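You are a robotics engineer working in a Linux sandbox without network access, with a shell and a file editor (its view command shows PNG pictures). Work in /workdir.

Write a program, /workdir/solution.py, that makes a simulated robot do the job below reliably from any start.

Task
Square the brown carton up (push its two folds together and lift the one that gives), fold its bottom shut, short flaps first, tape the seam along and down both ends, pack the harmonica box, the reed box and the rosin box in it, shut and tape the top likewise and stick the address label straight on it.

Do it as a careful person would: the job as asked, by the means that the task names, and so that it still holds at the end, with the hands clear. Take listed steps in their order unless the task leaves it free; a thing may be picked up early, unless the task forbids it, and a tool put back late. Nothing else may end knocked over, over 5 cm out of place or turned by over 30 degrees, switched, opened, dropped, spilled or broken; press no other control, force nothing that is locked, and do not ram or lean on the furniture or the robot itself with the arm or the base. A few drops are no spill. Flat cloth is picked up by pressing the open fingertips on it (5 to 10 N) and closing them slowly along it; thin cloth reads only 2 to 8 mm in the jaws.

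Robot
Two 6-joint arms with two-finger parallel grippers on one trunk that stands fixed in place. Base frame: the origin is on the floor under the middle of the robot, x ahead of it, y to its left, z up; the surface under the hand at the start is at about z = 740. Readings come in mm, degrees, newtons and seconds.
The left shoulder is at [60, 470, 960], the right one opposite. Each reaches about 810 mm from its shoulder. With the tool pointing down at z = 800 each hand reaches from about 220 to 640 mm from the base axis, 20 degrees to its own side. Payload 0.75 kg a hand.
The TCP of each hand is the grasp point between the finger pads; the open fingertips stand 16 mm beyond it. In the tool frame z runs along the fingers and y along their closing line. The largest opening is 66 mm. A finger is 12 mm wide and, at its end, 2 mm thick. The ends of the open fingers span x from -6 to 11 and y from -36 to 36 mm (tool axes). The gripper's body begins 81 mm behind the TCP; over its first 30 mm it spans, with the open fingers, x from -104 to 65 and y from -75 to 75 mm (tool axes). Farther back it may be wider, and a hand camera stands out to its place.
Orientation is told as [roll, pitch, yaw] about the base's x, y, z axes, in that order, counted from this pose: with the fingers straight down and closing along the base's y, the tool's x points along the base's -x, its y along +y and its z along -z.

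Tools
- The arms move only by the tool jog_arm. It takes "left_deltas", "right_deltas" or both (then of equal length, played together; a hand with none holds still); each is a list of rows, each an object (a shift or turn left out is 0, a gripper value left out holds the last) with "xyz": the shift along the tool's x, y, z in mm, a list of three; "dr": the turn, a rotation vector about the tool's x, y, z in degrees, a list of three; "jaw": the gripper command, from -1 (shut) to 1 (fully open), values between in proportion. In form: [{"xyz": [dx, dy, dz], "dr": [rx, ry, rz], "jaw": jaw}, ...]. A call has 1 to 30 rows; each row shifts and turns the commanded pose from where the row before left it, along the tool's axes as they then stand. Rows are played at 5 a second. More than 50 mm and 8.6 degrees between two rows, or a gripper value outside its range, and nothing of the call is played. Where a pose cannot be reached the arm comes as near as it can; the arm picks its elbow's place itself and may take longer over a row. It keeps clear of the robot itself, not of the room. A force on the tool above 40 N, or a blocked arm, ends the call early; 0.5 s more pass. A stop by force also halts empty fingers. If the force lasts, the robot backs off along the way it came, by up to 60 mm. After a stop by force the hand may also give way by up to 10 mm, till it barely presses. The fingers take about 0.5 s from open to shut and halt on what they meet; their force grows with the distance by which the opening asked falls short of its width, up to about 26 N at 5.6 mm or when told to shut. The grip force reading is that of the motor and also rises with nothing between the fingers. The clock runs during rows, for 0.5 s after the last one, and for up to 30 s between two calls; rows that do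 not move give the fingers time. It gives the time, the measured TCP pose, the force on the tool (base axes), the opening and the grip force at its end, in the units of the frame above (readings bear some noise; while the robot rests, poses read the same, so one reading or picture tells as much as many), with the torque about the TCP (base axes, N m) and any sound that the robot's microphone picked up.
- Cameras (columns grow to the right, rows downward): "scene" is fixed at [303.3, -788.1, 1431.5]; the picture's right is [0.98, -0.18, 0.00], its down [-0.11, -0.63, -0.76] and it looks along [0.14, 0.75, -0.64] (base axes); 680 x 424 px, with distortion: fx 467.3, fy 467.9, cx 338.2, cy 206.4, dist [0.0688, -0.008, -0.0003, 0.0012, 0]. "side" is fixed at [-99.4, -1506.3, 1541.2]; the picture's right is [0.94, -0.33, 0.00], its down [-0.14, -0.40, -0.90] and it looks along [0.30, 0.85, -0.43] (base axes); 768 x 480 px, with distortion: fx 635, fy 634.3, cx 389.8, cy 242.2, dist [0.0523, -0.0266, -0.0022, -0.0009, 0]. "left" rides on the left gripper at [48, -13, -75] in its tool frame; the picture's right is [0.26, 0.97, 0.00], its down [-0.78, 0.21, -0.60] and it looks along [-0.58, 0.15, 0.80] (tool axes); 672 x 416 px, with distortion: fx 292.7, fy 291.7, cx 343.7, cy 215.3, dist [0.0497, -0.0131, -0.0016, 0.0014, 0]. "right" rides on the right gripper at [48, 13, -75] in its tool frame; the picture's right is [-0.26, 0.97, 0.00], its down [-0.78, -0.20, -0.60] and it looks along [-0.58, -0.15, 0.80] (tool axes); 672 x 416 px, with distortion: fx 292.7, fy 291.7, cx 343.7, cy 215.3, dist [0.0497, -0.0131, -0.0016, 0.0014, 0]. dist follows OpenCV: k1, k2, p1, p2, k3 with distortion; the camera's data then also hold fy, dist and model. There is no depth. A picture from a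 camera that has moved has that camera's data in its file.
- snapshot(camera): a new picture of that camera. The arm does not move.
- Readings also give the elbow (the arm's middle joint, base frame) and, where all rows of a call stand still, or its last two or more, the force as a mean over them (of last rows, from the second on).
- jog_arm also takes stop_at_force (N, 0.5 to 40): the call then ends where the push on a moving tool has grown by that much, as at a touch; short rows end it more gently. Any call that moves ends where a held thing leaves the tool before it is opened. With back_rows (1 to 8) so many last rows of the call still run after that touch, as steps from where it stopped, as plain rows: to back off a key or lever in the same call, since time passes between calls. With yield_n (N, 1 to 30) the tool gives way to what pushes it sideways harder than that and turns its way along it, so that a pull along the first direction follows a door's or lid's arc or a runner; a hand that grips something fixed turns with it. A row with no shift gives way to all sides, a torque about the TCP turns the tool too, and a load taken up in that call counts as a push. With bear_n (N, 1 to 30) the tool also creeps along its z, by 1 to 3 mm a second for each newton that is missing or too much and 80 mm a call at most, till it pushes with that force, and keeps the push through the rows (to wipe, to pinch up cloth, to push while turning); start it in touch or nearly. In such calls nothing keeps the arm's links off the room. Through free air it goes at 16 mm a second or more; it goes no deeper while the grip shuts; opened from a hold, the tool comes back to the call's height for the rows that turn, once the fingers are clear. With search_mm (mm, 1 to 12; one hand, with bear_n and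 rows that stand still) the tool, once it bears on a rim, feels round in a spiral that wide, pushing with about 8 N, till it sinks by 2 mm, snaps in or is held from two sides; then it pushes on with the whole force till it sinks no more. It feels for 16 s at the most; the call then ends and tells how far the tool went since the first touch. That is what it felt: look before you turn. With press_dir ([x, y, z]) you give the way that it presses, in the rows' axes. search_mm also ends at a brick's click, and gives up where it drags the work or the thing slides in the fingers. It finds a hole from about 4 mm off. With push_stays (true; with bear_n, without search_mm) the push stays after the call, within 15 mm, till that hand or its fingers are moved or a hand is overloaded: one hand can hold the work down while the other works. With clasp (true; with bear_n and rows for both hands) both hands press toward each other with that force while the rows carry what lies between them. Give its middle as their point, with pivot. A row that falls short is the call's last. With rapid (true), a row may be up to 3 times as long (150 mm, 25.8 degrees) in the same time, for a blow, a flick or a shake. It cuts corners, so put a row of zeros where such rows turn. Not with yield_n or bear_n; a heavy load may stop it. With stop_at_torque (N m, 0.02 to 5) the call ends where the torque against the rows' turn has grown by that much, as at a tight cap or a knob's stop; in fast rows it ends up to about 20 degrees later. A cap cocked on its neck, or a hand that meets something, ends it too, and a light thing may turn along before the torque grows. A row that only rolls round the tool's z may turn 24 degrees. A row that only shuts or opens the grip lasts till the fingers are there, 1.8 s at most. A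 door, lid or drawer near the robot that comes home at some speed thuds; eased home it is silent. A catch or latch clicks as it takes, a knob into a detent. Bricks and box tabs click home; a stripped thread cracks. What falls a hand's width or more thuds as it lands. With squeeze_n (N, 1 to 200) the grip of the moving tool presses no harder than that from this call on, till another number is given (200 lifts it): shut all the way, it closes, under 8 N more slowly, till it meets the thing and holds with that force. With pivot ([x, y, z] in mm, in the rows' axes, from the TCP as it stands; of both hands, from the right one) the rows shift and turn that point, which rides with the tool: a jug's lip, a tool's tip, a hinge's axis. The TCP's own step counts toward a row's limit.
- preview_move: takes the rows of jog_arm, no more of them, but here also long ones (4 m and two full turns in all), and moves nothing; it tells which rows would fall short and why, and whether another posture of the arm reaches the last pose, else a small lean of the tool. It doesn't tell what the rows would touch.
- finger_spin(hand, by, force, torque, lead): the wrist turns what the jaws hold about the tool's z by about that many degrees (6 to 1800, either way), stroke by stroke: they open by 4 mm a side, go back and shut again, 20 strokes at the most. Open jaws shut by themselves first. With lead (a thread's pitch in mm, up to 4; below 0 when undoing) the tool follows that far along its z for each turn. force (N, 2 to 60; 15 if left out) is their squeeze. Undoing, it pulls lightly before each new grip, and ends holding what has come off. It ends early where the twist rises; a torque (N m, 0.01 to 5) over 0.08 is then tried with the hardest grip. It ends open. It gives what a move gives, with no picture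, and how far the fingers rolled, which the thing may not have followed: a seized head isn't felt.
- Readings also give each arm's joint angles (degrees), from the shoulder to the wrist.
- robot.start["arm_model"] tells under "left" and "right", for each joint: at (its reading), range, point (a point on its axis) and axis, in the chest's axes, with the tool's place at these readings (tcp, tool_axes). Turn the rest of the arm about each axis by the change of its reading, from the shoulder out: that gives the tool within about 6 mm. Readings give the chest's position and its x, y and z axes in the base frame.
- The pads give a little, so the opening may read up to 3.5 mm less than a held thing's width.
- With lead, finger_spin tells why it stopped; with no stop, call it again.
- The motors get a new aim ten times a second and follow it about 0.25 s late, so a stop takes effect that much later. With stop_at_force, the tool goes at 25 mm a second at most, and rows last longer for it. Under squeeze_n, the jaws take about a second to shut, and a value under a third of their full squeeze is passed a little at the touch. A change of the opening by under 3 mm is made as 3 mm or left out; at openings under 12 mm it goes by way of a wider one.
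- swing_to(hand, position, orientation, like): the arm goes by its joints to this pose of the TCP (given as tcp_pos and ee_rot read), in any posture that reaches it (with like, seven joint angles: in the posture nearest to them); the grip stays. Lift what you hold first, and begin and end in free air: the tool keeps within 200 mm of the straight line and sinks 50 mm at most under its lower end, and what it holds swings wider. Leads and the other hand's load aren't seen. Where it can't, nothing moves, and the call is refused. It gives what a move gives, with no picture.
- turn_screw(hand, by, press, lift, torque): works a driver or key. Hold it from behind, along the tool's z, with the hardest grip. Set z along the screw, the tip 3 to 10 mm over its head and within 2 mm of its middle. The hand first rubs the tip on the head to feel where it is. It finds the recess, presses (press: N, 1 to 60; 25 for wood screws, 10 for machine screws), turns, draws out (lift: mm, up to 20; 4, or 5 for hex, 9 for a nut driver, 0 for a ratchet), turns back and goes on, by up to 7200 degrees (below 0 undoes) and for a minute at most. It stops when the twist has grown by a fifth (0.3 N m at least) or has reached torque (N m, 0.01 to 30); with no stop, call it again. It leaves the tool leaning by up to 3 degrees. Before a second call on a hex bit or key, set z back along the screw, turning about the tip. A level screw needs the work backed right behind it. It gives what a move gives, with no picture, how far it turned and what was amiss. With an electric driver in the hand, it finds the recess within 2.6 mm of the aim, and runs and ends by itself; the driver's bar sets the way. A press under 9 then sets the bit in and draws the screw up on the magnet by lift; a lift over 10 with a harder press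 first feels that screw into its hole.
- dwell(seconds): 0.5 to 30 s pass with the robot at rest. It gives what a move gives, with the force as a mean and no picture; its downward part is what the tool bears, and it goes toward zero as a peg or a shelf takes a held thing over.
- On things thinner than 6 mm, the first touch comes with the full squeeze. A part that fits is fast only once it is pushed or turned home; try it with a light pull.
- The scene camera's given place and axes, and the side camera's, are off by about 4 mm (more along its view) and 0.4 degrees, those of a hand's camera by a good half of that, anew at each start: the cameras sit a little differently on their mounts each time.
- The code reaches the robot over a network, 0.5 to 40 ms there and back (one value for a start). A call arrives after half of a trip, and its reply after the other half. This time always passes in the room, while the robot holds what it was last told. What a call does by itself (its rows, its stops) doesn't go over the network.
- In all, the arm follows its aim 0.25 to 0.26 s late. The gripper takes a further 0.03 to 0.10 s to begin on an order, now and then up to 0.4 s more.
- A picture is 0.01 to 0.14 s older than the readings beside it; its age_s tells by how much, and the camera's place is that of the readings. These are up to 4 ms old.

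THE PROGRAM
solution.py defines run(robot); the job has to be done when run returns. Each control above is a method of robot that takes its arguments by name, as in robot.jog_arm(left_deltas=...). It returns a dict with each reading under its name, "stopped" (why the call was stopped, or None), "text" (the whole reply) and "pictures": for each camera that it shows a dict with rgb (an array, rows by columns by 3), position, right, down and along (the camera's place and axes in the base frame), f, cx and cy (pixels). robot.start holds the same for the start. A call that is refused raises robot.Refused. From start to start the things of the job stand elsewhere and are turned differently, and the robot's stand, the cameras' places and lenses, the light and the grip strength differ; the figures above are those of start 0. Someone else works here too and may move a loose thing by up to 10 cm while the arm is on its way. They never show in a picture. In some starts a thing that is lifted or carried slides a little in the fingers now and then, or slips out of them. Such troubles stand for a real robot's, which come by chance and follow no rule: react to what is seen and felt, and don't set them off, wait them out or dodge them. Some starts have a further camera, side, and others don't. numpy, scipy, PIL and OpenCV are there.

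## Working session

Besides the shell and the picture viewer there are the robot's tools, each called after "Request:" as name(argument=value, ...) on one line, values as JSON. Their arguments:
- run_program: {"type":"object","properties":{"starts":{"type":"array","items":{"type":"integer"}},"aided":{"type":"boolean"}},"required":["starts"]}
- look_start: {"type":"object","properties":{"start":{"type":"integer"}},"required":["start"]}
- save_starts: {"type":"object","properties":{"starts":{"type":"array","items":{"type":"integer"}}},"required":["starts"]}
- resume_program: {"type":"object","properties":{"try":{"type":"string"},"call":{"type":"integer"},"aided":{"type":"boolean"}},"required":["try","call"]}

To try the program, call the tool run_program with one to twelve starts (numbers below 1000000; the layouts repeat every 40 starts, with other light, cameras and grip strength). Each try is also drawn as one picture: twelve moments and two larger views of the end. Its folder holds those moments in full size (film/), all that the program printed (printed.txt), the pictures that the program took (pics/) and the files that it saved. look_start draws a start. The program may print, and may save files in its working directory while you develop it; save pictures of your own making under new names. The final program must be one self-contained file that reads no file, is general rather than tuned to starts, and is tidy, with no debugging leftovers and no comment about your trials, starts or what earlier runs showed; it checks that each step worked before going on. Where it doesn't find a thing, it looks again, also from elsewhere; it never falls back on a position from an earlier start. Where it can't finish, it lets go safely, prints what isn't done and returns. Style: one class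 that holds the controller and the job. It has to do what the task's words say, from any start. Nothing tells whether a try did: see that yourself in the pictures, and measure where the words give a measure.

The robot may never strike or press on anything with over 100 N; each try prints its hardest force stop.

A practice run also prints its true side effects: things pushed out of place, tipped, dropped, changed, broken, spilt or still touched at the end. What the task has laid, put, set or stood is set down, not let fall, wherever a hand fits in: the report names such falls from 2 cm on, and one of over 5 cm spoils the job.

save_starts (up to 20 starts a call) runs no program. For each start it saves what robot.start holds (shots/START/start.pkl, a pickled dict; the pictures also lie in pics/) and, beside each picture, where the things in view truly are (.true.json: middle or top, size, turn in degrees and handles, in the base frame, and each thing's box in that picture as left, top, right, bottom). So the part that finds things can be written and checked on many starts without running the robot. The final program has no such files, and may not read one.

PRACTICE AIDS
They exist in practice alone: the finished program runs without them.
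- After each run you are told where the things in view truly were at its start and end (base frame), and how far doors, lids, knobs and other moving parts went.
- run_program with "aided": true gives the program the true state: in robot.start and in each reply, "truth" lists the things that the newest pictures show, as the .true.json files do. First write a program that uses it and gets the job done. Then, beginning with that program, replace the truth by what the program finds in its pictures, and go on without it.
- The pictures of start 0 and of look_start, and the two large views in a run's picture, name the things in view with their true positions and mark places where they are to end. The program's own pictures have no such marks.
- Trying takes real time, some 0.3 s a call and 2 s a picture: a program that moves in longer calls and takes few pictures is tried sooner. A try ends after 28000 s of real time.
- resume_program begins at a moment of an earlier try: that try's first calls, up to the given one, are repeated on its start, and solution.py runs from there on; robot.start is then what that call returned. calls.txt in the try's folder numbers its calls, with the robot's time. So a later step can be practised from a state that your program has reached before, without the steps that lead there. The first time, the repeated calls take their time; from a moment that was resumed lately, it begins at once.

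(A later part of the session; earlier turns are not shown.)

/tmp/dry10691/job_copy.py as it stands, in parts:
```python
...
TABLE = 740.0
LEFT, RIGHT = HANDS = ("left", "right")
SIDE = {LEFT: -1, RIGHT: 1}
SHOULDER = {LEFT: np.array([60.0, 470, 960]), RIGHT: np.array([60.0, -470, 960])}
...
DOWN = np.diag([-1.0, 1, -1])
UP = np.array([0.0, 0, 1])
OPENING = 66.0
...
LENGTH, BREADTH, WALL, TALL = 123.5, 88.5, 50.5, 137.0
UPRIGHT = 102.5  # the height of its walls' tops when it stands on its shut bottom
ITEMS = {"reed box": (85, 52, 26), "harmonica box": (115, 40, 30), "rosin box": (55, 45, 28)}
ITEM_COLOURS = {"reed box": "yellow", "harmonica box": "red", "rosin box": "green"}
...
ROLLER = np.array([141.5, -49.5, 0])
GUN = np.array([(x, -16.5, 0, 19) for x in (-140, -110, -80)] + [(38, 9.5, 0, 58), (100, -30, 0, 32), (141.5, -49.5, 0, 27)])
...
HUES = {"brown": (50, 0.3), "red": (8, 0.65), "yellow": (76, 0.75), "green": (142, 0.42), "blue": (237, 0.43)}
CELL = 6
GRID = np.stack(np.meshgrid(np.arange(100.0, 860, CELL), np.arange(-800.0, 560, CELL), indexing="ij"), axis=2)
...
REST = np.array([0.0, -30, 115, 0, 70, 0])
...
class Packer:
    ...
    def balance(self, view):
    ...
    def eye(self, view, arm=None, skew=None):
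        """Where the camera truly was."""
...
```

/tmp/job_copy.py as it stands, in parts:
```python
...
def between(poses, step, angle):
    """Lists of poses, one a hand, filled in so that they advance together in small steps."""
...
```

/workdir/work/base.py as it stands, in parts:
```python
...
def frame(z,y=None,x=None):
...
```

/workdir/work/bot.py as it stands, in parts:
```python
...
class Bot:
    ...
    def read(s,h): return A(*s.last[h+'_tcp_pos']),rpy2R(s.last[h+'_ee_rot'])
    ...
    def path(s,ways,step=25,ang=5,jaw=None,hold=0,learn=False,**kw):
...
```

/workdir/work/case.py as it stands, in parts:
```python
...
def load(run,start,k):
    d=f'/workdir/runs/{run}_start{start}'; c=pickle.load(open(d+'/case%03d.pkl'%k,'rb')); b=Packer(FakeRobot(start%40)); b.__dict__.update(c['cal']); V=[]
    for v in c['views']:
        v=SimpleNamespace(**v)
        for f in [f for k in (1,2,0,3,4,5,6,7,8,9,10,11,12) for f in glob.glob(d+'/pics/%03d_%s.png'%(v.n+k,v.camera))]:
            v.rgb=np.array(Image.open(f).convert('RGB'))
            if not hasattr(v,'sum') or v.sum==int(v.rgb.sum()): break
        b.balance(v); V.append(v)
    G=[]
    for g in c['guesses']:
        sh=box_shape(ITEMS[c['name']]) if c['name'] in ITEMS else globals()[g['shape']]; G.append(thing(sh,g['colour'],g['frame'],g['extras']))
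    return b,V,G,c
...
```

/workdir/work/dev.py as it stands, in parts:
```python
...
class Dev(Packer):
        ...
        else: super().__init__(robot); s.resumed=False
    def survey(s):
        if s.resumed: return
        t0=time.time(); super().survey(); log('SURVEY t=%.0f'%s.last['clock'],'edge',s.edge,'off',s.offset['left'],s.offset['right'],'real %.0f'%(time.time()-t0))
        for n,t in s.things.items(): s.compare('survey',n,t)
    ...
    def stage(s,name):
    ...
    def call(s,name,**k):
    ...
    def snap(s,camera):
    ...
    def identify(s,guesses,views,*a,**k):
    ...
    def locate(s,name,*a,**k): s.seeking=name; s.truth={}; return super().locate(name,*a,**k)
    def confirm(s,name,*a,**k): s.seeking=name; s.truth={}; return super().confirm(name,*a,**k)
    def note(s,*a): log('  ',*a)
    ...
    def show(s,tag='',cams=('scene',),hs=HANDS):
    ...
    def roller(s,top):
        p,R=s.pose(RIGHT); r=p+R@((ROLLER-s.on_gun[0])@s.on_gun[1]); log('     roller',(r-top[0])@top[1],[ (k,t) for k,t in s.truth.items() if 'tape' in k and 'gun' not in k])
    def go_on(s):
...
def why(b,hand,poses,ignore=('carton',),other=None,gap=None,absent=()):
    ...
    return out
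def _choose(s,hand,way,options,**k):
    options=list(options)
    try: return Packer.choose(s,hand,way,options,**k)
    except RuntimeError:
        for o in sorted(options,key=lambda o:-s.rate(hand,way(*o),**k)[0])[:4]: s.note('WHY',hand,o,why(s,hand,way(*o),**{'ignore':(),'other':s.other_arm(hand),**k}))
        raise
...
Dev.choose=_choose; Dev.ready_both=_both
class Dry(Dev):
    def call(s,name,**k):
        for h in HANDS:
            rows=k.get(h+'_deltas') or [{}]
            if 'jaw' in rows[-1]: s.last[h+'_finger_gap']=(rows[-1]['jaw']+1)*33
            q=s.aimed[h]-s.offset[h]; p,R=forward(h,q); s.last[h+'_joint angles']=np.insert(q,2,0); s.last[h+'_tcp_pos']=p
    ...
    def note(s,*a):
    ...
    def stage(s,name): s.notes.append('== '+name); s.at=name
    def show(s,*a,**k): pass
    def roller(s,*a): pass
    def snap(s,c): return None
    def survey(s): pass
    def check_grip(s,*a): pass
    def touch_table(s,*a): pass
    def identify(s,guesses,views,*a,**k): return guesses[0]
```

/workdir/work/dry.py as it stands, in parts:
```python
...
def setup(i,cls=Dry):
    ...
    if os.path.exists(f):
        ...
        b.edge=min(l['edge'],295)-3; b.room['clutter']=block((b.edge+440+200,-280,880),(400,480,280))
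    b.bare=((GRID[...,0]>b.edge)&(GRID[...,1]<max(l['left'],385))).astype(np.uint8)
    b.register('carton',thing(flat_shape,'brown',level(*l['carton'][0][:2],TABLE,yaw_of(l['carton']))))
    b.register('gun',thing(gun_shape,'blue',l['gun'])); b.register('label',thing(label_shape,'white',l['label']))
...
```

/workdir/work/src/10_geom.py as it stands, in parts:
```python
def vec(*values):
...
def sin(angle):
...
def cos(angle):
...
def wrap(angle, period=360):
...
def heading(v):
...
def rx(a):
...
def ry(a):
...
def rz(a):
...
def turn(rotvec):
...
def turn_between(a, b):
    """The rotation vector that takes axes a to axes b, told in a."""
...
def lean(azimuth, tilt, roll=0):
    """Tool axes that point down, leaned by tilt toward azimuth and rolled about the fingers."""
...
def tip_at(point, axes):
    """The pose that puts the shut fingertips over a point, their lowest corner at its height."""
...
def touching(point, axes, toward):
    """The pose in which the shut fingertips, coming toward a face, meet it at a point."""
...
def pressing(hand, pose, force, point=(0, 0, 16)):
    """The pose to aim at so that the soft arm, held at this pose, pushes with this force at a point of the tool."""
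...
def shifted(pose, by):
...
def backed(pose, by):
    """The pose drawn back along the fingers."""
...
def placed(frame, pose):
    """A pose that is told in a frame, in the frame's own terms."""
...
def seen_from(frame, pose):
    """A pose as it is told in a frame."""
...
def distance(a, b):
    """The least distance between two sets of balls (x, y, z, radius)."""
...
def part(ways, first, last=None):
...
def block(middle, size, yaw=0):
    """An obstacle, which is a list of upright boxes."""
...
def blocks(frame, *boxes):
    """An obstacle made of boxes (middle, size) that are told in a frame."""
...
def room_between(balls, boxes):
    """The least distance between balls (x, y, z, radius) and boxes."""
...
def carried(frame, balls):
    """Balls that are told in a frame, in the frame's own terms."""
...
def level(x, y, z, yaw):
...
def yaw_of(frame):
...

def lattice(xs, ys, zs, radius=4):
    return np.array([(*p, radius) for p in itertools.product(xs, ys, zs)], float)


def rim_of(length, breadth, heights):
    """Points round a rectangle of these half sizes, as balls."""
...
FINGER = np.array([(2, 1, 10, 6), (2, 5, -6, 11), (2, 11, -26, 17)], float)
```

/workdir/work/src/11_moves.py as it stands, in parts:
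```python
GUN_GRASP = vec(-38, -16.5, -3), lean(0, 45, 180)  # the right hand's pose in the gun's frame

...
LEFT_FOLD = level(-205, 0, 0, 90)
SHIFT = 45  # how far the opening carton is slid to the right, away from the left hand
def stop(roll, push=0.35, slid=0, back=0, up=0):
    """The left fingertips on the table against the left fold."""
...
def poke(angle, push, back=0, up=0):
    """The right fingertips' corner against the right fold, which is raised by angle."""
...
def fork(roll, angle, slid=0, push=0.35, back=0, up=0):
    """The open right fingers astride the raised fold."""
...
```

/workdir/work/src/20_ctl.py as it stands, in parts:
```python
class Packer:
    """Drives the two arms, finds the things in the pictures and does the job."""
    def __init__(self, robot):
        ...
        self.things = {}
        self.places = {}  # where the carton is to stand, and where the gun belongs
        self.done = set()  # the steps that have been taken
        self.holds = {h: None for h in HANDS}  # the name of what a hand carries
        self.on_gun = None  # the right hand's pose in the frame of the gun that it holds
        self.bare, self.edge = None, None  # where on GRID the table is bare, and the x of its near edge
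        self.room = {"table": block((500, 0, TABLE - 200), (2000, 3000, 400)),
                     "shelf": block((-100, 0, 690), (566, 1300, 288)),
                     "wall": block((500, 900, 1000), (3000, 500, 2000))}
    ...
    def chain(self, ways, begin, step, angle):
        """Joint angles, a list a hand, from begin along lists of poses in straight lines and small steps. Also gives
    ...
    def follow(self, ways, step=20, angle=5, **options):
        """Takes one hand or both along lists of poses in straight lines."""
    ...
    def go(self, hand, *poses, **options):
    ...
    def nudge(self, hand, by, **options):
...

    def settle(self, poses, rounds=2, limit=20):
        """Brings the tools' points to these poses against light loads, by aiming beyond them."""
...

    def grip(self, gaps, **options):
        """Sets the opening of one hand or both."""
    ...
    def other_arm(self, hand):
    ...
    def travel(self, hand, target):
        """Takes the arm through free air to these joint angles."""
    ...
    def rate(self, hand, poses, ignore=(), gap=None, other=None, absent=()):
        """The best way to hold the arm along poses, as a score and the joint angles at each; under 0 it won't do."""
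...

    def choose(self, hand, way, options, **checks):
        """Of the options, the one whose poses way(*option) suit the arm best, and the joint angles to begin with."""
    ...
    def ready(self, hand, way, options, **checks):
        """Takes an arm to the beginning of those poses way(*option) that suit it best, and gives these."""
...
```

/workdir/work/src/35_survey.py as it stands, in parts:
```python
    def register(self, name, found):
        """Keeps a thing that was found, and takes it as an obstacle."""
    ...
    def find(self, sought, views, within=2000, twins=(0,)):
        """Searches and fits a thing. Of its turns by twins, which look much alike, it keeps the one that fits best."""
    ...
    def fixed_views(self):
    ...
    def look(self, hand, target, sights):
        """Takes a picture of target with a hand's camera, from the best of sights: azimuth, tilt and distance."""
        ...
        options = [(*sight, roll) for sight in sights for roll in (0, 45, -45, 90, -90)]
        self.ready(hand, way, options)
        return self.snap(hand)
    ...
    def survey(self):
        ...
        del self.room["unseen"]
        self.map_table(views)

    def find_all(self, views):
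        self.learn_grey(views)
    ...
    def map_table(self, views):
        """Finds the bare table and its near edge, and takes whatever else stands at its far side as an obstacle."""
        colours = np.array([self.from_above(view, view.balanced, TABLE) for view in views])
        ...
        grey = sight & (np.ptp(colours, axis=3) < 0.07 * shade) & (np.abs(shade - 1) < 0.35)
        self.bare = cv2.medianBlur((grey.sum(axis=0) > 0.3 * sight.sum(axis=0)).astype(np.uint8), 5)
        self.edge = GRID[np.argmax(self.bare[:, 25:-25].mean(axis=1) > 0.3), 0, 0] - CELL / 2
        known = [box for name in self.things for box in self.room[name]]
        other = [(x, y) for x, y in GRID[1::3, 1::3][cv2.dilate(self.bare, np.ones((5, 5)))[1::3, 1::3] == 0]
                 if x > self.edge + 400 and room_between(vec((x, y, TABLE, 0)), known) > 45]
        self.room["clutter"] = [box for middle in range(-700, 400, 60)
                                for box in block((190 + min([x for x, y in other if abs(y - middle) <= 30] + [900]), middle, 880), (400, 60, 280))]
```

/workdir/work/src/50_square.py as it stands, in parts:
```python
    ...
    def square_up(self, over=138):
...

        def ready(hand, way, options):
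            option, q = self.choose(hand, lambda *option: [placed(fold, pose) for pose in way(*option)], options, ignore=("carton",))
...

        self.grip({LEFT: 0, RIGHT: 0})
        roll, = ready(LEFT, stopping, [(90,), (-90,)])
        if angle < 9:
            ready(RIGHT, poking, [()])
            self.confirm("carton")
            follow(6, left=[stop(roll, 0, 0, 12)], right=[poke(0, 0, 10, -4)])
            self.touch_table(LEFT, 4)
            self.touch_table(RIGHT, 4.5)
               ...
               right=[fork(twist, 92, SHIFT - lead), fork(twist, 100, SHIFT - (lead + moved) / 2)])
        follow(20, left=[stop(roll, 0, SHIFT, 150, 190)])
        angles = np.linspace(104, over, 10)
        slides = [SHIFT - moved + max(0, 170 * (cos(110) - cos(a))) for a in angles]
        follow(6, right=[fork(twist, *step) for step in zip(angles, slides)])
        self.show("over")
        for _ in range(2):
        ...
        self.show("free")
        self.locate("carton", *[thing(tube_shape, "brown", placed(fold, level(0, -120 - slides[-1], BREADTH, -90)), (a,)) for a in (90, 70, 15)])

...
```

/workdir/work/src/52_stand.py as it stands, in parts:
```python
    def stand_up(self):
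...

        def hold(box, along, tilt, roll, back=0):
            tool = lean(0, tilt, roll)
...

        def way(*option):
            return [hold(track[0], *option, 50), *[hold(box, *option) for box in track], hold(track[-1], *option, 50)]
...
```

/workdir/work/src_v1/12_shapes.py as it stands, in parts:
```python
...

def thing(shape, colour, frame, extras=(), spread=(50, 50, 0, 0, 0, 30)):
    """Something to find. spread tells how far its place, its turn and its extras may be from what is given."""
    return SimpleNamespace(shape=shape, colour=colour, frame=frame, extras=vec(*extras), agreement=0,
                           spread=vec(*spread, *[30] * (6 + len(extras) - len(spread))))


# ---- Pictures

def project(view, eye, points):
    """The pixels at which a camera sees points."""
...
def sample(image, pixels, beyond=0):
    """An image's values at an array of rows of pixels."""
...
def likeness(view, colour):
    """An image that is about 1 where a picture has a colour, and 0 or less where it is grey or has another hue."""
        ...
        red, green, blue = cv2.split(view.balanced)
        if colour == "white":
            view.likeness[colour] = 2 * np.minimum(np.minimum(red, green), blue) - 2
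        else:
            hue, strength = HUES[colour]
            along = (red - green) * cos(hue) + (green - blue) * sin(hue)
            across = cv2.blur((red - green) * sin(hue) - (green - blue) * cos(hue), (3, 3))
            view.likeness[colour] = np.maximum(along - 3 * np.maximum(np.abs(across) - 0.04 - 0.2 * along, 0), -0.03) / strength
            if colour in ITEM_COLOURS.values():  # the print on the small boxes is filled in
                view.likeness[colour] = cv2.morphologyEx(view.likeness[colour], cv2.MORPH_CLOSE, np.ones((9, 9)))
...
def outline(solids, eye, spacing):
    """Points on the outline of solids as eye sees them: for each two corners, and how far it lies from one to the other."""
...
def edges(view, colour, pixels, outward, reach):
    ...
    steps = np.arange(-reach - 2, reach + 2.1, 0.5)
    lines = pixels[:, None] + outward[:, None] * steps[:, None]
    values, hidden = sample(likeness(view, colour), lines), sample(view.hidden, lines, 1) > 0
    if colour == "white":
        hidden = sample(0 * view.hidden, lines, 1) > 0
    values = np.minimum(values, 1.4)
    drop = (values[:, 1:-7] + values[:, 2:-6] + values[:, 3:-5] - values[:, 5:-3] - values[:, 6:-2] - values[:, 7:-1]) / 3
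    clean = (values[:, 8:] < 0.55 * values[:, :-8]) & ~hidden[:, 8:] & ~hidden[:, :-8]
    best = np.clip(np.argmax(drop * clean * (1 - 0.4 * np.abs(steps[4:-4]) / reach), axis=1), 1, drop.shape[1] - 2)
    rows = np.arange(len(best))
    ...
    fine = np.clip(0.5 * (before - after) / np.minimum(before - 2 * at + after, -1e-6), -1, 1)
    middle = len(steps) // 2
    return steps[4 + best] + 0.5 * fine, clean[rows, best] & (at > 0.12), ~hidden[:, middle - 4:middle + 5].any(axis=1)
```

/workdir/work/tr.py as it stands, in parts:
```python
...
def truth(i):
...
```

View /workdir/work/c1.png

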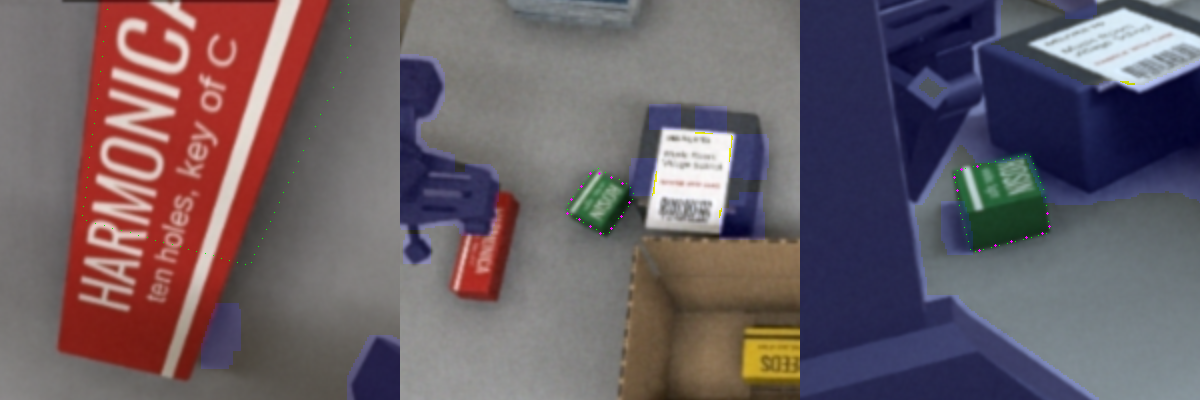

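```bash
cd /workdir && work/sec 056 1 "pack the" 200; python3 -c "
import pickle,sys; sys.path.insert(0,'work'); import os; os.chdir('/tmp')
import dev
c=pickle.load(open('/workdir/runs/056_start1/case028.pkl','rb')); print([(v['camera'],v['n']) for v in c['views']])"; grep -n "snapshot" runs/056_start1/calls.txt | sed -n '128,140p' | tr '\n' ' '; ls runs/056_start1/pics | grep png | sed -n '132,146p' | tr '\n' ' '
```

```text
== s9 #371 t=807 03:09 pack the reed box
 reed box [ 0.2 0. -1. ] score 9
 case26/3 reed box (331,291,-180) err [3.8 0.9 0.8] a0.89 tilt 0 
gripped #383 L p[337 292 765] e[-2 1 -2] F[0 0 3] g50.8 R p[ 131 -245 1095] e[-1 -2 -3] F[1 1 1] g65.7 | [411, -40, 792] -86 90 bbf=90 btf=0 fbf=90 ftf=0 lbf=89 lw=89
down #391 L p[352 -40 778] e[0 0 0] F[0 2 3] g50.8 R p[ 130 -245 1094] e[-2 -2 -3] F[1 0 0] g65.7 | [411, -40, 792] -86 90 bbf=90 btf=0 fbf=90 ftf=0 lbf=89 lw=89 rbf=89 rw=89
packed #396 L p[328 -39 984] e[ 1 2 -4] F[-6 9 -3] g65.9 R p[ 130 -245 1094] e[-2 -2 -3] F[2 1 0] g65.7 | [411, -40, 792] -86 90 bbf=90 btf=0 fbf=90 ftf=0 lbf=89 lw=89 rw=89
== s10 #396 t=848 03:10 pack the harmonica box
 harmonica box [ 0.2 0. -1. ] score 13
 case27/3 harmonica box (453,290,0) err [-0. 0. 0.3] a0.92 tilt 0 
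gripped #407 L p[452 289 765] e[-2 1 -1] F[-1 2 2] g39.3 R p[ 130 -245 1094] e[-2 -2 -3] F[0 0 0] g65.7 | [411, -40, 792] -86 90 btf=0 fbf=90 ftf=0 lbf=89 lw=89
down #414 L p[303 -44 779] e[1 1 3] F[0 0 3] g39.3 R p[ 130 -245 1094] e[-2 -2 -3] F[0 0 0] g65.7 | [411, -40, 792] -86 90 btf=0 fbf=90 ftf=0 lbf=89 lw=89 rbf=89 rw=89
packed #419 L p[326 -43 988] e[-1 1 1] F[-2 4 -2] g65.9 R p[ 130 -245 1094] e[-3 -2 -3] F[ 0 -1 0] g65.7 | [411, -40, 792] -86 90 bbf=90 btf=0 fbf=90 ftf=0 lbf=89 lw=89 rbf=89 rw=89
== s11 #419 t=887 03:11 pack the rosin box
 rosin box [ 0.4 0. -0.9] score 11
 case28/3 rosin box NOT FOUND
 guess rosin box (513,178,-24) err [1.8 0.9 0.5] a0.00 tilt 0 
gripped #431 L p[510 180 765] e[ 0 1 -1] F[-2 2 2] g44.1 R p[ 130 -245 1094] e[-3 -2 -3] F[0 1 0] g65.7 | [411, -40, 792] -86 90 btf=0 fbf=90 ftf=0 lbf=89 lw=89
down #438 L p[325 -41 803] e[0 0 1] F[ 0 -1 3] g44.1 R p[ 130 -245 1094] e[-3 -2 -3] F[1 1 0] g65.7 | [411, -40, 792] -86 90 btf=0 fbf=90 ftf=0 lbf=89 lw=89 rbf=89 rw=89
packed #443 L p[324 -43 987] e[-1 -1 -2] F[ 2 -5 -2] g65.9 R p[ 130 -245 1094] e[-3 -2 -3] F[ 0 0 -1] g65.7 | [411, -40, 792] -86 90 bbf=90 btf=0 fbf=90 ftf=0 lbf=89 lw=89 rbf=89 rw=89
370:370 807.3 s snapshot 371:371 807.4 s snapshot 374:374 813.8 s snapshot 375:375 813.8 s snapshot 376:376 813.9 s snapshot 383:383 821.8 s snapshot 391:391 839.0 s snapshot 395:395 847.6 s snapshot 396:396 847.6 s snapshot 399:399 854.8 s snapshot 400:400 854.9 s snapshot 401:401 855.0 s snapshot 407:407 862.3 s snapshot 395_scene.png 396_side.png 399_left.png 400_scene.png 401_side.png 408_scene.png 416_scene.png 420_scene.png 421_left.png 424_left.png 425_scene.png 426_side.png 432_scene.png 439_scene.png 443_scene.png Traceback (most recent call last):
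  File "<string>", line 3, in <module>
    import dev
ModuleNotFoundError: No module named 'dev'
```

```bash
cd /workdir/work && python3 - <<'EOF'
s=open('case.py').read()
a=s.index("        for f in [f for k"); e=s.index("b.balance(v)")
s=s[:a]+'''        snaps=[int(l.split()[0]) for l in open(d+'/calls.txt') if 'snapshot' in l]; pics=[f for f in sorted(glob.glob(d+'/pics/*.png'),key=lambda f:int(f.split('/')[-1].split('_')[0])) if '/000_' not in f]
        k0=min(range(len(snaps)),key=lambda k:abs(snaps[k]-v.n))-(len(snaps)-len(pics))
        for f in [pics[k] for k in sorted(range(len(pics)),key=lambda k:abs(k-k0)) if v.camera in pics[k]]:
            v.rgb=np.array(Image.open(f).convert('RGB'))
            if not hasattr(v,'sum') or v.sum==int(v.rgb.sum()): break
        '''+s[e:]
open('case.py','w').write(s)
EOF
python3 case.py 056 1 28 2 200
```

```text
(515,179,-24) [] ('(513,178,-24)', ())
(513,179,-24) [] 0.4642857142857143
```

View /workdir/work/c1.png

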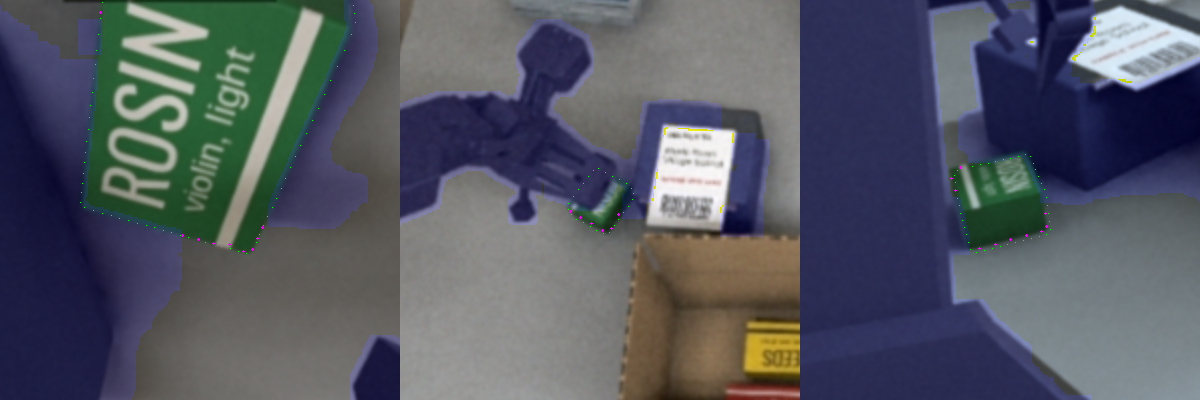

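```bash
cd /workdir && rm -rf work/src_v2 && cp -r work/src work/src_v2 && work/sec 056 1 "square the carton$" 170 | grep -i "case\|free" | tail -3; work/sec 056 13 "square the carton$" 170 | grep -i "case\|free" | tail -3
cat > work/ed.py <<'EOF'
def sub(f,a,b,n=1):
    p='/workdir/work/src/'+f; s=open(p).read(); assert a in s,(f,a); open(p,'w').write(s.replace(a,b) if n==0 else s.replace(a,b,n))
def cut(f,a,b,new=''):
    """replaces from a up to (not including) b"""
    p='/workdir/work/src/'+f; s=open(p).read(); i=s.index(a); j=s.index(b,i) if b else len(s); open(p,'w').write(s[:i]+new+s[j:])
EOF
cd work && python3 - <<'EOF'
from ed import *
sub('10_geom.py','''def lattice(''','''def between(start, end, count):
    """So many frames from start to end, both included."""
    return [(start[0] + share * (end[0] - start[0]), start[1] @ turn(share * turn_between(start[1], end[1])))
            for share in np.linspace(0, 1, count)]


def apart(a, b):
    """How far two frames are from each other on the table, and by how much they are turned."""
    return vec(np.linalg.norm((a[0] - b[0])[:2]), abs(wrap(yaw_of(a) - yaw_of(b))))


def lattice(''')
sub('10_geom.py','''GUN_GRASP = vec(-38, -16.5, -3), lean(0, 45, 180)  # the right hand's pose in the gun's frame''',
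'''# The right hand's poses in the gun's frame: to tape with it, and to move it where the shelf leaves no room for that grasp.
TAPING_GRASP = vec(-38, -16.5, -3), lean(0, 45, 180)
MOVING_GRASP = vec(-38, -16.5, -3), lean(0, 33, 0)''')
cut('12_shapes.py','def thing(','# ---- Pictures','''def thing(shape, colour, frame, extras=(), spread=(50, 50, 0, 0, 0, 30)):
    """Something to find. spread tells how far its place and its turn may be from what is given. Its extras are angles,
    which are fitted too, but for those of shut flaps: these don't show in its outline."""
    return SimpleNamespace(shape=shape, colour=colour, frame=frame, extras=vec(*extras), agreement=0,
                           spread=vec(*spread, *[25 * (len(extras) == 1 or angle < 75) for angle in extras]))


''')
cut('12_shapes.py','    if colour == "white":\n        hidden','    best = np.clip','''    if colour == "white":
        hidden = sample(0 * view.hidden, lines, 1) > 0
    values = np.minimum(values, 1.4)
    drop = (values[:, 1:-7] + values[:, 2:-6] + values[:, 3:-5] - values[:, 5:-3] - values[:, 6:-2] - values[:, 7:-1]) / 3
    clean = values[:, 8:] < 0.55 * values[:, :-8]
    if reach > 3:  # only close to where it is expected is an edge against something dark trusted
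        clean &= ~hidden[:, 8:] & ~hidden[:, :-8]
''')
sub('12_shapes.py','''    middle = len(steps) // 2
    return steps[4 + best] + 0.5 * fine, clean[rows, best] & (at > 0.12), ~hidden[:, middle - 4:middle + 5].any(axis=1)''',
'''    away, found = steps[4 + best] + 0.5 * fine, clean[rows, best] & (at > 0.12)
    middle = len(steps) // 2
    return away, found, ~hidden[:, middle - 4:middle + 5].any(axis=1) | found & (np.abs(away) < 1.5)''')
sub('12_shapes.py','''    lines = pixels[:, None] + outward[:, None] * steps[:, None]
    values, hidden = sample(likeness(view, colour), lines), sample(view.hidden, lines, 1) > 0
    if colour == "white":
        hidden = sample(0 * view.hidden, lines, 1) > 0
    values = np.minimum(values, 1.4)
''','''    lines = pixels[:, None] + outward[:, None] * steps[:, None]
    values = np.minimum(sample(likeness(view, colour), lines, math.nan), 1.4)
    hidden = np.isnan(values) | (sample(view.hidden, lines) > 0) & (colour != "white")
''')
sub('12_shapes.py','''    best = np.clip(np.argmax(drop * clean * (1''','''    drop = np.nan_to_num(drop)
    best = np.clip(np.argmax(drop * clean * (1''')
# controller
sub('20_ctl.py','''        self.places = {}  # where the carton is to stand, and where the gun belongs
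''','''        self.hoped = []  # what the carton may look like after the step that is under way
''')
cut('20_ctl.py','        self.holds = ','        self.room = ','''        self.holds = {h: None for h in HANDS}  # the name of what a hand carries
        self.grasp = {}  # a hand's pose in the frame of what it carries
        self.home = None  # where the gun belongs
        self.edge, self.end = None, None  # the x of the table's near edge, and the y of its left end
''')
cut('20_ctl.py','    def settle(','    def grip(','''    def settle(self, poses, rounds=2, axes=(1, 1, 1)):
        """Brings the tools' points to these poses against light loads, by aiming beyond them along axes."""
        for _ in range(rounds):
            misses = {h: (pose[0] - self.pose(h)[0]) * axes for h, pose in poses.items()}
            if max(np.linalg.norm(miss) for miss in misses.values()) < 1:
                break
            aims = {h: self.goal(h)[0] + misses[h] - pose[0] for h, pose in poses.items()}
            self.follow({h: [(pose[0] + np.clip(aims[h], -20, 20), self.goal(h)[1])] for h, pose in poses.items()}, step=6, hold=1)

''')
cut('20_ctl.py','    def choose(',None,'''    def ready(self, way, options, common=((),), **checks):
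        """Takes one arm or both to the beginning of those poses way(hand, *common option, *own option) that suit them
        best and keep them apart. options lists the own ones by hand. Gives the poses and the chosen options, by hand."""
        def rated(hand, shared):
            other = self.other_arm(hand) if len(options) == 1 else None
            entries = [(*self.rate(hand, way(hand, *shared, *own), other=other, **checks), (*shared, *own)) for own in options[hand]]
            return [SimpleNamespace(hand=hand, score=score, first=path[0], option=option, balls=[self.balls(hand, q) for q in path])
                    for score, path, option in sorted(entries, key=lambda entry: -entry[0])[:8] if score >= 0]

        def merit(plans):
            rooms = [distance(*balls) - 5 for a, b in itertools.combinations(plans, 2) for balls in zip(a.balls, b.balls)]
            return min(*rooms, *[plan.score for plan in plans], 99) + 0.01 * sum(plan.score for plan in plans)

        best = max((plans for shared in common for plans in itertools.product(*[rated(hand, shared) for hand in options])),
                   key=merit, default=None)
        if best is None or merit(best) < 0:
            raise RuntimeError("there is no room or reach for the next move")
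        self.note("choose", *[(plan.hand, plan.option) for plan in best], "score %.0f" % merit(best))
        try:
            for plan in best:
                self.travel(plan.hand, plan.first)
        except RuntimeError:
            if len(best) == 1:
                raise
            for hand, q in [(hand, REST) for hand in options] + [(plan.hand, plan.first) for plan in best[::-1]]:
                self.travel(hand, q)
        return {plan.hand: way(plan.hand, *plan.option) for plan in best}, {plan.hand: plan.option for plan in best}

    def ready_one(self, hand, way, options=((),), **checks):
        """Like ready() for one hand and poses way(*option). Gives the poses and the chosen option."""
        ways, chosen = self.ready(lambda _, *option: way(*option), {hand: list(options)}, **checks)
        return ways[hand], chosen[hand]

    def best_score(self, hand, way, options=((),), **checks):
        return max(self.rate(hand, way(*option), **checks)[0] for option in options)
''')
# survey
sub('35_survey.py','self.ready(hand, way, options)','self.ready_one(hand, way, options)')
cut('35_survey.py','    def confirm(','    def survey(','''    def confirm(self, name, *hands, like=None):
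        """Checks from where the hands are that a thing, which now looks like like, is in its place. Raises if it has moved."""
        known = like or self.things[name]
        found = self.identify([known], [self.snap(hand) for hand in hands] + self.fixed_views())
        if found and any(apart(found.frame, known.frame) > (12, 8)):
            self.register(name, thing(found.shape, found.colour, found.frame, self.things[name].extras))
            raise RuntimeError(f"the {name} has moved")
        return (found or known).frame

    def hope_for(self, shape=None, frame=None, extras=None):
        """Notes how the carton is to look after a move; what is left out stays as it is."""
        carton = self.things["carton"]
        self.hoped.append(thing(shape or carton.shape, "brown", frame or carton.frame, carton.extras if extras is None else extras))

    def review(self):
        """Finds the carton, as it was hoped for or as it was before."""
        self.locate("carton", *self.hoped, self.things["carton"])
        self.hoped = []

''')
sub('35_survey.py','''        self.map_table(views)
''','''        self.map_table(views)
        self.home = self.things["gun"].frame
''')
cut('35_survey.py','        self.bare = cv2',None,'''        bare = cv2.medianBlur((grey.sum(axis=0) > 0.3 * sight.sum(axis=0)).astype(np.uint8), 5)
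        first = np.argmax(bare[:, 25:-25].mean(axis=1) > 0.3)
        self.edge = GRID[first, 0, 0] - CELL / 2
        self.end = GRID[0, -1 - np.argmax(bare[first + 5:first + 55, ::-1].mean(axis=0) > 0.5), 1]
        known = [box for name in self.things for box in self.room[name]]
        other = [(x, y) for x, y in GRID[1::3, 1::3][cv2.dilate(bare, np.ones((5, 5)))[1::3, 1::3] == 0]
                 if x > self.edge + 400 and y < self.end and room_between(vec((x, y, TABLE, 0)), known) > 45]
        self.room["clutter"] = [box for middle in range(-700, 460, 60)
                                for box in block((190 + min([x for x, y in other if abs(y - middle) <= 30] + [900]), middle, 880), (400, 60, 280))]
''')
sub('35_survey.py','"""Finds the bare table and its near edge, and takes whatever else stands at its far side as an obstacle."""','"""Finds the table\'s near edge and left end, and takes whatever else stands at its far side as an obstacle."""')
EOF
cat >> src/11_moves.py <<'EOF'


# ---- The left hand's poses on the carton's flaps and on the label

def on_tube(box, along, tilt, roll, back=0):
    """Pinching a long flap of the open tube by its free edge; box is the tube's middle, with z toward that end."""
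    tool = lean(0, tilt, roll)
    flap = placed(box, (vec(0, BREADTH - 2, WALL), rx(-8)))
    return placed(flap, (vec(along, 0, TALL - WALL - 11) - back * tool[:, 2], tool))


TUBE_HOLDS = [(*spot, roll) for spot in ((-55, 50), (-70, 40), (-70, 30), (-85, 50)) for roll in (0, 180)]


def on_flap(top, side, angle, tilt, roll, back=0):
    """Pinching the near (-1) or the far (1) long flap, which is turned in by angle, by its left edge."""
    flap = placed(top, (vec(0, side * (BREADTH - 1.75), 0), rx(side * angle)))
    return placed(flap, (vec(-LENGTH + 14 - back, 0, 64), lean(0, tilt, roll)))


def on_label(label, azimuth, tilt, roll, back=0, up=0):
    """Pinching the label by the end that overhangs its feeder."""
    tool = lean(azimuth, tilt, roll)
    return placed(label, (vec(-46, 0, up) - back * rz(azimuth)[:, 0] - tool @ vec(2, 0, 16), tool))


def peeling(label, *hold):
    return [on_label(label, *hold, *step) for step in ((34, 25), (24, 0), (0, 0), (0, 30), (24, 100))]


def laying(top, azimuth, side, roll):
    label = placed(top, level(0, 43 * side, 0, 0))
    return [on_label(label, azimuth, 60, roll, *step) for step in ((0, 120), (0, 90), (0, 12), (0, 8), (40, 8), (70, 90))]
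EOF
cat > src/40_plan.py <<'EOF'

    # ---- Making room

    def spot(self, wish, reaches):
        """The carton's place near wish that is on the table, clear of the feeder and within reaches of the two shoulders."""
        rim = rim_of(LENGTH, BREADTH, (20, 75))
        overhang = np.interp(abs(wrap(yaw_of(wish) + 90)), (5, 35), (6, 35))

        def merit(by):
            balls = carried(shifted(wish, by), rim)
            rooms = (balls[:, 0].min() - max(self.edge - overhang, 205),
                     room_between(balls, self.room["label"] + self.room["clutter"]) - 20,
                     *[reach - np.linalg.norm((wish[0] + by - SHOULDER[hand])[:2]) for hand, reach in zip(HANDS, reaches)])
            return -np.sum(np.minimum(rooms, 0) ** 2) - 0.5 * np.linalg.norm(by)

        return shifted(wish, max((vec(x, y, 0) for x in range(-48, 90, 4) for y in range(-40, 60, 4)), key=merit))

    def taping_place(self):
        return self.spot(level(378, -135, TABLE, -50), (684, 500))

    def packing_place(self):
        return self.spot(level(335, -45, TABLE, -85), (600, 560))

    def squaring_room(self, flat):
        """How well the flat carton can be squared where flat puts it, with the small boxes out of the way; under 0 it can't."""
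        checks = {"ignore": ("carton", "table", *ITEMS), "absent": ITEMS}
        fold = placed(flat, LEFT_FOLD)
        sweep = np.vstack([carried(fold, lattice(np.linspace(-137, 137, 7), np.linspace(-330, 20, 9), (75,), 0)),
                           carried(flat, rim_of(205, 137, (8,)))])
        room = min(room_between(sweep, self.obstacles(*checks["ignore"])), 28 - abs(wrap(yaw_of(flat) + 90)),
                   carried(flat, lattice((-215, 215), (-30,), (0,)))[:, 0].min() - self.edge)
        tube = placed(level(0, -235, BREADTH, -90), (np.zeros(3), rx(90)))
        for hand, way, options in ((RIGHT, poking, [()]), (LEFT, stopping, [(90,), (-90,)]), (RIGHT, forking, [(90,), (-90,)]),
                                   (LEFT, lambda *hold: [on_tube(tube, *hold)], TUBE_HOLDS)):
            if room >= 0:
                room = min(room, self.best_score(hand, lambda *option: [placed(fold, pose) for pose in way(*option)], options,
                                                 gap=OPENING * (way is forking), **checks))
        return room

    def squaring_place(self):
        """The flat carton's place if it can be squared there, else a near one at which it can, or None."""
        flat = self.things["carton"].frame
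        if self.squaring_room(flat) > 1:
            return flat
        places = sorted(itertools.product(range(345, 461, 12), range(-310, -110, 12), (yaw_of(flat), *range(-106, -73, 8))),
                        key=lambda p: math.hypot(p[0] - 390, p[1] + 250, 2 * (p[2] + 90)) + 90 * (p[2] != yaw_of(flat)))
        frames = (level(x, y, TABLE, yaw) for x, y, yaw in places)
        return next((flat for flat in frames if self.squaring_room(flat) > 7), None)

    def gun_room(self, grasp):
        grasp = placed(self.things["gun"].frame, grasp)
        return self.best_score(RIGHT, lambda: [shifted(grasp, 80 * UP), grasp], ignore=("gun", "carton"), gap=50)

    def move_gun_aside(self):
        """Lays the gun where it can be taken for taping and leaves room to square the carton."""
        gun = self.things["gun"]
        for x, y in sorted(itertools.product(range(0, 121, 30), range(0, -151, -30)), key=lambda by: math.hypot(*by)):
            aside = level(*gun.frame[0] + (x, y, 0), min(yaw_of(gun.frame), 15))
            self.register("gun", thing(gun_shape, "blue", aside))
            fits = (room_between(carried(aside, GUN), self.room["clutter"]) > 10 and self.gun_room(TAPING_GRASP) > 9
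                    and self.gun_room(MOVING_GRASP) > 5 and (self.things["carton"].shape is not flat_shape or self.squaring_place()))
            self.register("gun", gun)
            if fits:
                return self.move_gun(aside)
        raise RuntimeError("there is no other place for the gun")

    def zones(self, flat):
        """The parts of the table that the work needs, if the carton is squared where flat puts it."""
        return (blocks(flat, ((-80, 0, 0), (590, 300, 100))) + blocks(self.things["carton"].frame, ((0, 0, 0), (440, 300, 100)))
                + blocks(self.taping_place(), ((0, 0, 0), (340, 260, 100))) + blocks(self.packing_place(), ((-60, 0, 0), (470, 260, 100))))

    def footprint(self, name, frame, margin=0):
        return carried(frame, rim_of(ITEMS[name][0] / 2, ITEMS[name][1] / 2 + margin, (0,)))

    def park(self, name, zones):
        """Sets a small box down on the table at the left, outside zones."""
        def free(frame):
            box, with_fingers = self.footprint(name, frame), self.footprint(name, frame, 22)
            return (box[:, 0].min() > self.edge + 5 and box[:, 1].max() < self.end - 5 and room_between(box, zones) > 10
                    and room_between(with_fingers, self.obstacles("table", name)) > 16)

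        spots = sorted(itertools.product(range(290, 580, 10), range(160, 440, 10)), key=lambda p: math.hypot(p[0] - 330, 3 * (p[1] - 280)))
        frames = (level(x, y, TABLE + ITEMS[name][2] / 2, 0) for x, y in spots)
        spot = next(filter(free, frames), None)
        if spot is None:
            raise RuntimeError(f"there is no room for the {name}")
        self.carry(name, [[placed(spot, level(0, 0, up, about)) for up in (60, 0)] for about in (0, 180)])

    def slide_flat(self, goal):
        """Slides the flat carton to goal. If it has to be turned, this is done on the way where there is most room."""
        start = self.things["carton"].frame
        rim, obstacles = rim_of(205, 137, (8,)), self.obstacles("carton", "table", "shelf")
        spots = rim_of(180, 112, (10,))[:, :3]

        def merit(via):
            turning = between((via, start[1]), (via, goal[1]), 7)
            frames = between(start, turning[0], 4)[1:] + turning + between(turning[-1], goal, 4)
            balls = np.vstack([carried(frame, rim) for frame in frames])
            reach = max(np.linalg.norm((frame[0] + spots @ frame[1].T - SHOULDER[LEFT])[:, :2], axis=1).min() for frame in turning)
            room = min(room_between(balls, obstacles), balls[:, 0].min() - 170, 2 * (615 - reach), 12)
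            return room - 0.03 * (2 * np.linalg.norm(via - start[0]) + np.linalg.norm(via - goal[0]))

        if apart(start, goal)[1] > 1:
            via = max((start[0] + (x, y, 0) for x in range(-120, 121, 15) for y in range(-90, 151, 15)), key=merit)
            if np.linalg.norm(via - start[0]) > 10:
                self.drag("carton", (via, start[1]), [10 * UP])
            for turned in between((via, start[1]), (via, goal[1]), math.ceil(apart(start, goal)[1] / 32) + 1)[1:]:
                self.drag("carton", turned, spots[::2], HANDS)
        flat = self.things["carton"].frame
        if self.squaring_room(flat) < 5:
            self.drag("carton", (goal[0], flat[1]), [10 * UP])

    def dragging(self, hand, start, goal, spot, tilt, roll):
        """A hand's poses for dragging a thing from start to goal by a spot on it. Two hands take opposite spots."""
        tool = lean(heading(start[0] - SHOULDER[hand]), tilt, roll)
        poses = [tip_at(frame[0] + frame[1] @ (spot * (SIDE[hand], SIDE[hand], 1)), tool) for frame in between(start, goal, 4)]
        return [shifted(poses[0], 45 * UP), *poses, shifted(poses[-1], 45 * UP)]

    def drag(self, name, goal, spots, hands=(RIGHT,)):
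        """Slides a thing to goal with the shut fingertips of one hand or both pressed on it, and looks where it has got to."""
        known = self.things[name]
        self.grip({hand: 0 for hand in hands})
        ways, _ = self.ready(lambda hand, *option: self.dragging(hand, known.frame, goal, *option), {hand: DRAG_HOLDS for hand in hands},
                             [(spot,) for spot in spots], ignore=(name,))
        self.confirm(name)
        self.follow(part(ways, 1, 2), step=8)
        pressed = {hand: [pressing(hand, pose, -5 * UP) for pose in ways[hand][1:-1]] for hand in hands}
        self.follow(pressed, step=7, hold=1)
        self.settle({hand: (vec(*ways[hand][-2][0][:2], self.goal(hand)[0][2]), None) for hand in hands}, 3, (1, 1, 0))
        self.show("dragged")
        self.follow(part(ways, -2), step=10)
        self.locate(name, thing(known.shape, known.colour, goal, known.extras), known, hands=HANDS if name == "carton" else hands)
EOF
python3 - <<'EOF'
from ed import *
sub('11_moves.py','''

# ---- The left hand's poses on the carton's''','''

DRAG_HOLDS = list(itertools.product((0, 13), (0, 90, -90, 180)))  # the pads only grip if the fingers stand this steeply


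# ---- The left hand's poses on the carton's''')
cut('50_square.py','        def ready(hand','        self.grip({LEFT: 0, RIGHT','''        def ready(hand, way, options=((),)):
            return self.ready_one(hand, lambda *option: [placed(fold, pose) for pose in way(*option)], options, ignore=("carton",))[1]

''')
sub('50_square.py','''            ready(RIGHT, poking, [()])
            self.confirm("carton")
            follow(6, left=[stop(roll, 0, 0, 12)], right=[poke(0, 0, 10, -4)])
''','''            ready(RIGHT, poking)
            self.confirm("carton")
            follow(6, left=[stop(roll, 0, 0, 12)], right=[poke(0, 0, 10, -4)])
            self.confirm("carton")
            self.hope_for(tube_shape, placed(fold, level(0, -120, BREADTH, -90)), (15,))
''')
sub('50_square.py','''        follow(6, right=[fork(twist, *step) for step in zip(angles, slides)])
''','''        self.hoped = [thing(tube_shape, "brown", placed(fold, level(0, -120 - slides[-1], BREADTH, -90)), (a,)) for a in (90, 60, 15)]
        follow(6, right=[fork(twist, *step) for step in zip(angles, slides)])
''')
cut('50_square.py','        self.locate("carton", *[thing','\n    def touch_table','        self.review()\n')
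sub('50_square.py','''        follow(20, left=[stop(roll, 0, SHIFT, 150, 190)])
''','''        self.travel(LEFT, REST)
''')
cut('52_stand.py','        def hold(box','        track = ','')
cut('52_stand.py','        def way(*option)',None,'''        def way(*hold):
            return [on_tube(track[0], *hold, 50), *[on_tube(box, *hold) for box in track], on_tube(track[-1], *hold, 50)]

        self.grip({LEFT: 48})
        poses, _ = self.ready_one(LEFT, way, TUBE_HOLDS, ignore=("carton",))
        self.confirm("carton", LEFT)
        self.go(LEFT, poses[1], step=10)
        self.grip({LEFT: 0})
        self.check_grip(LEFT, "flap", 3)
        self.hope_for(upturned_shape, shifted(place, (TALL + WALL) * UP), (0,) * 4)
        self.show("pinched")
        self.go(LEFT, *poses[2:-1], step=10, angle=3)
        self.grip({LEFT: 40})
        self.go(LEFT, poses[-1], step=10)
        self.show("free")
        self.review()
''')
EOF
cat > src/55_clasp.py <<'EOF'

    # ---- Moving the whole carton

    def tow(self, place):
        """Slides the open carton to place, holding it by the left edge of a long flap."""
        carton = self.things["carton"]
        track = between(carton.frame, level(*place[0][:2], carton.frame[0][2], yaw_of(place)), 4)

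        def way(side, *hold):
            steps = [(track[0], 45), *[(top, 0) for top in track], (track[-1], 45)]
            return [on_flap(top, side, carton.extras[1 + side], *hold, back) for top, back in steps]

        self.grip({LEFT: 36})
        poses, _ = self.ready_one(LEFT, way, itertools.product((-1, 1), (85, 75, 62), (0, 180)), ignore=("carton",))
        self.confirm("carton")
        self.go(LEFT, poses[1], step=8)
        self.grip({LEFT: 0})
        self.check_grip(LEFT, "flap", 3)
        self.hope_for(frame=track[-1])
        self.go(LEFT, *poses[2:-1], step=8, angle=3, hold=1)
        self.settle({LEFT: poses[-2]}, axes=(1, 1, 0))
        self.show("towed")
        self.go(LEFT, poses[-2], hold=1)
        self.grip({LEFT: 36})
        self.go(LEFT, poses[-1], step=10)
        self.review()

    def turn_over(self):
        """Lifts the taped carton between the finger pads, rolls it over and sets it down at the packing place."""
        place = self.packing_place()
        if any(apart(self.things["carton"].frame, place) > (90, 8)):
            goal = level(*place[0][:2] + (15, -45), self.things["carton"].frame[0][2], yaw_of(place))
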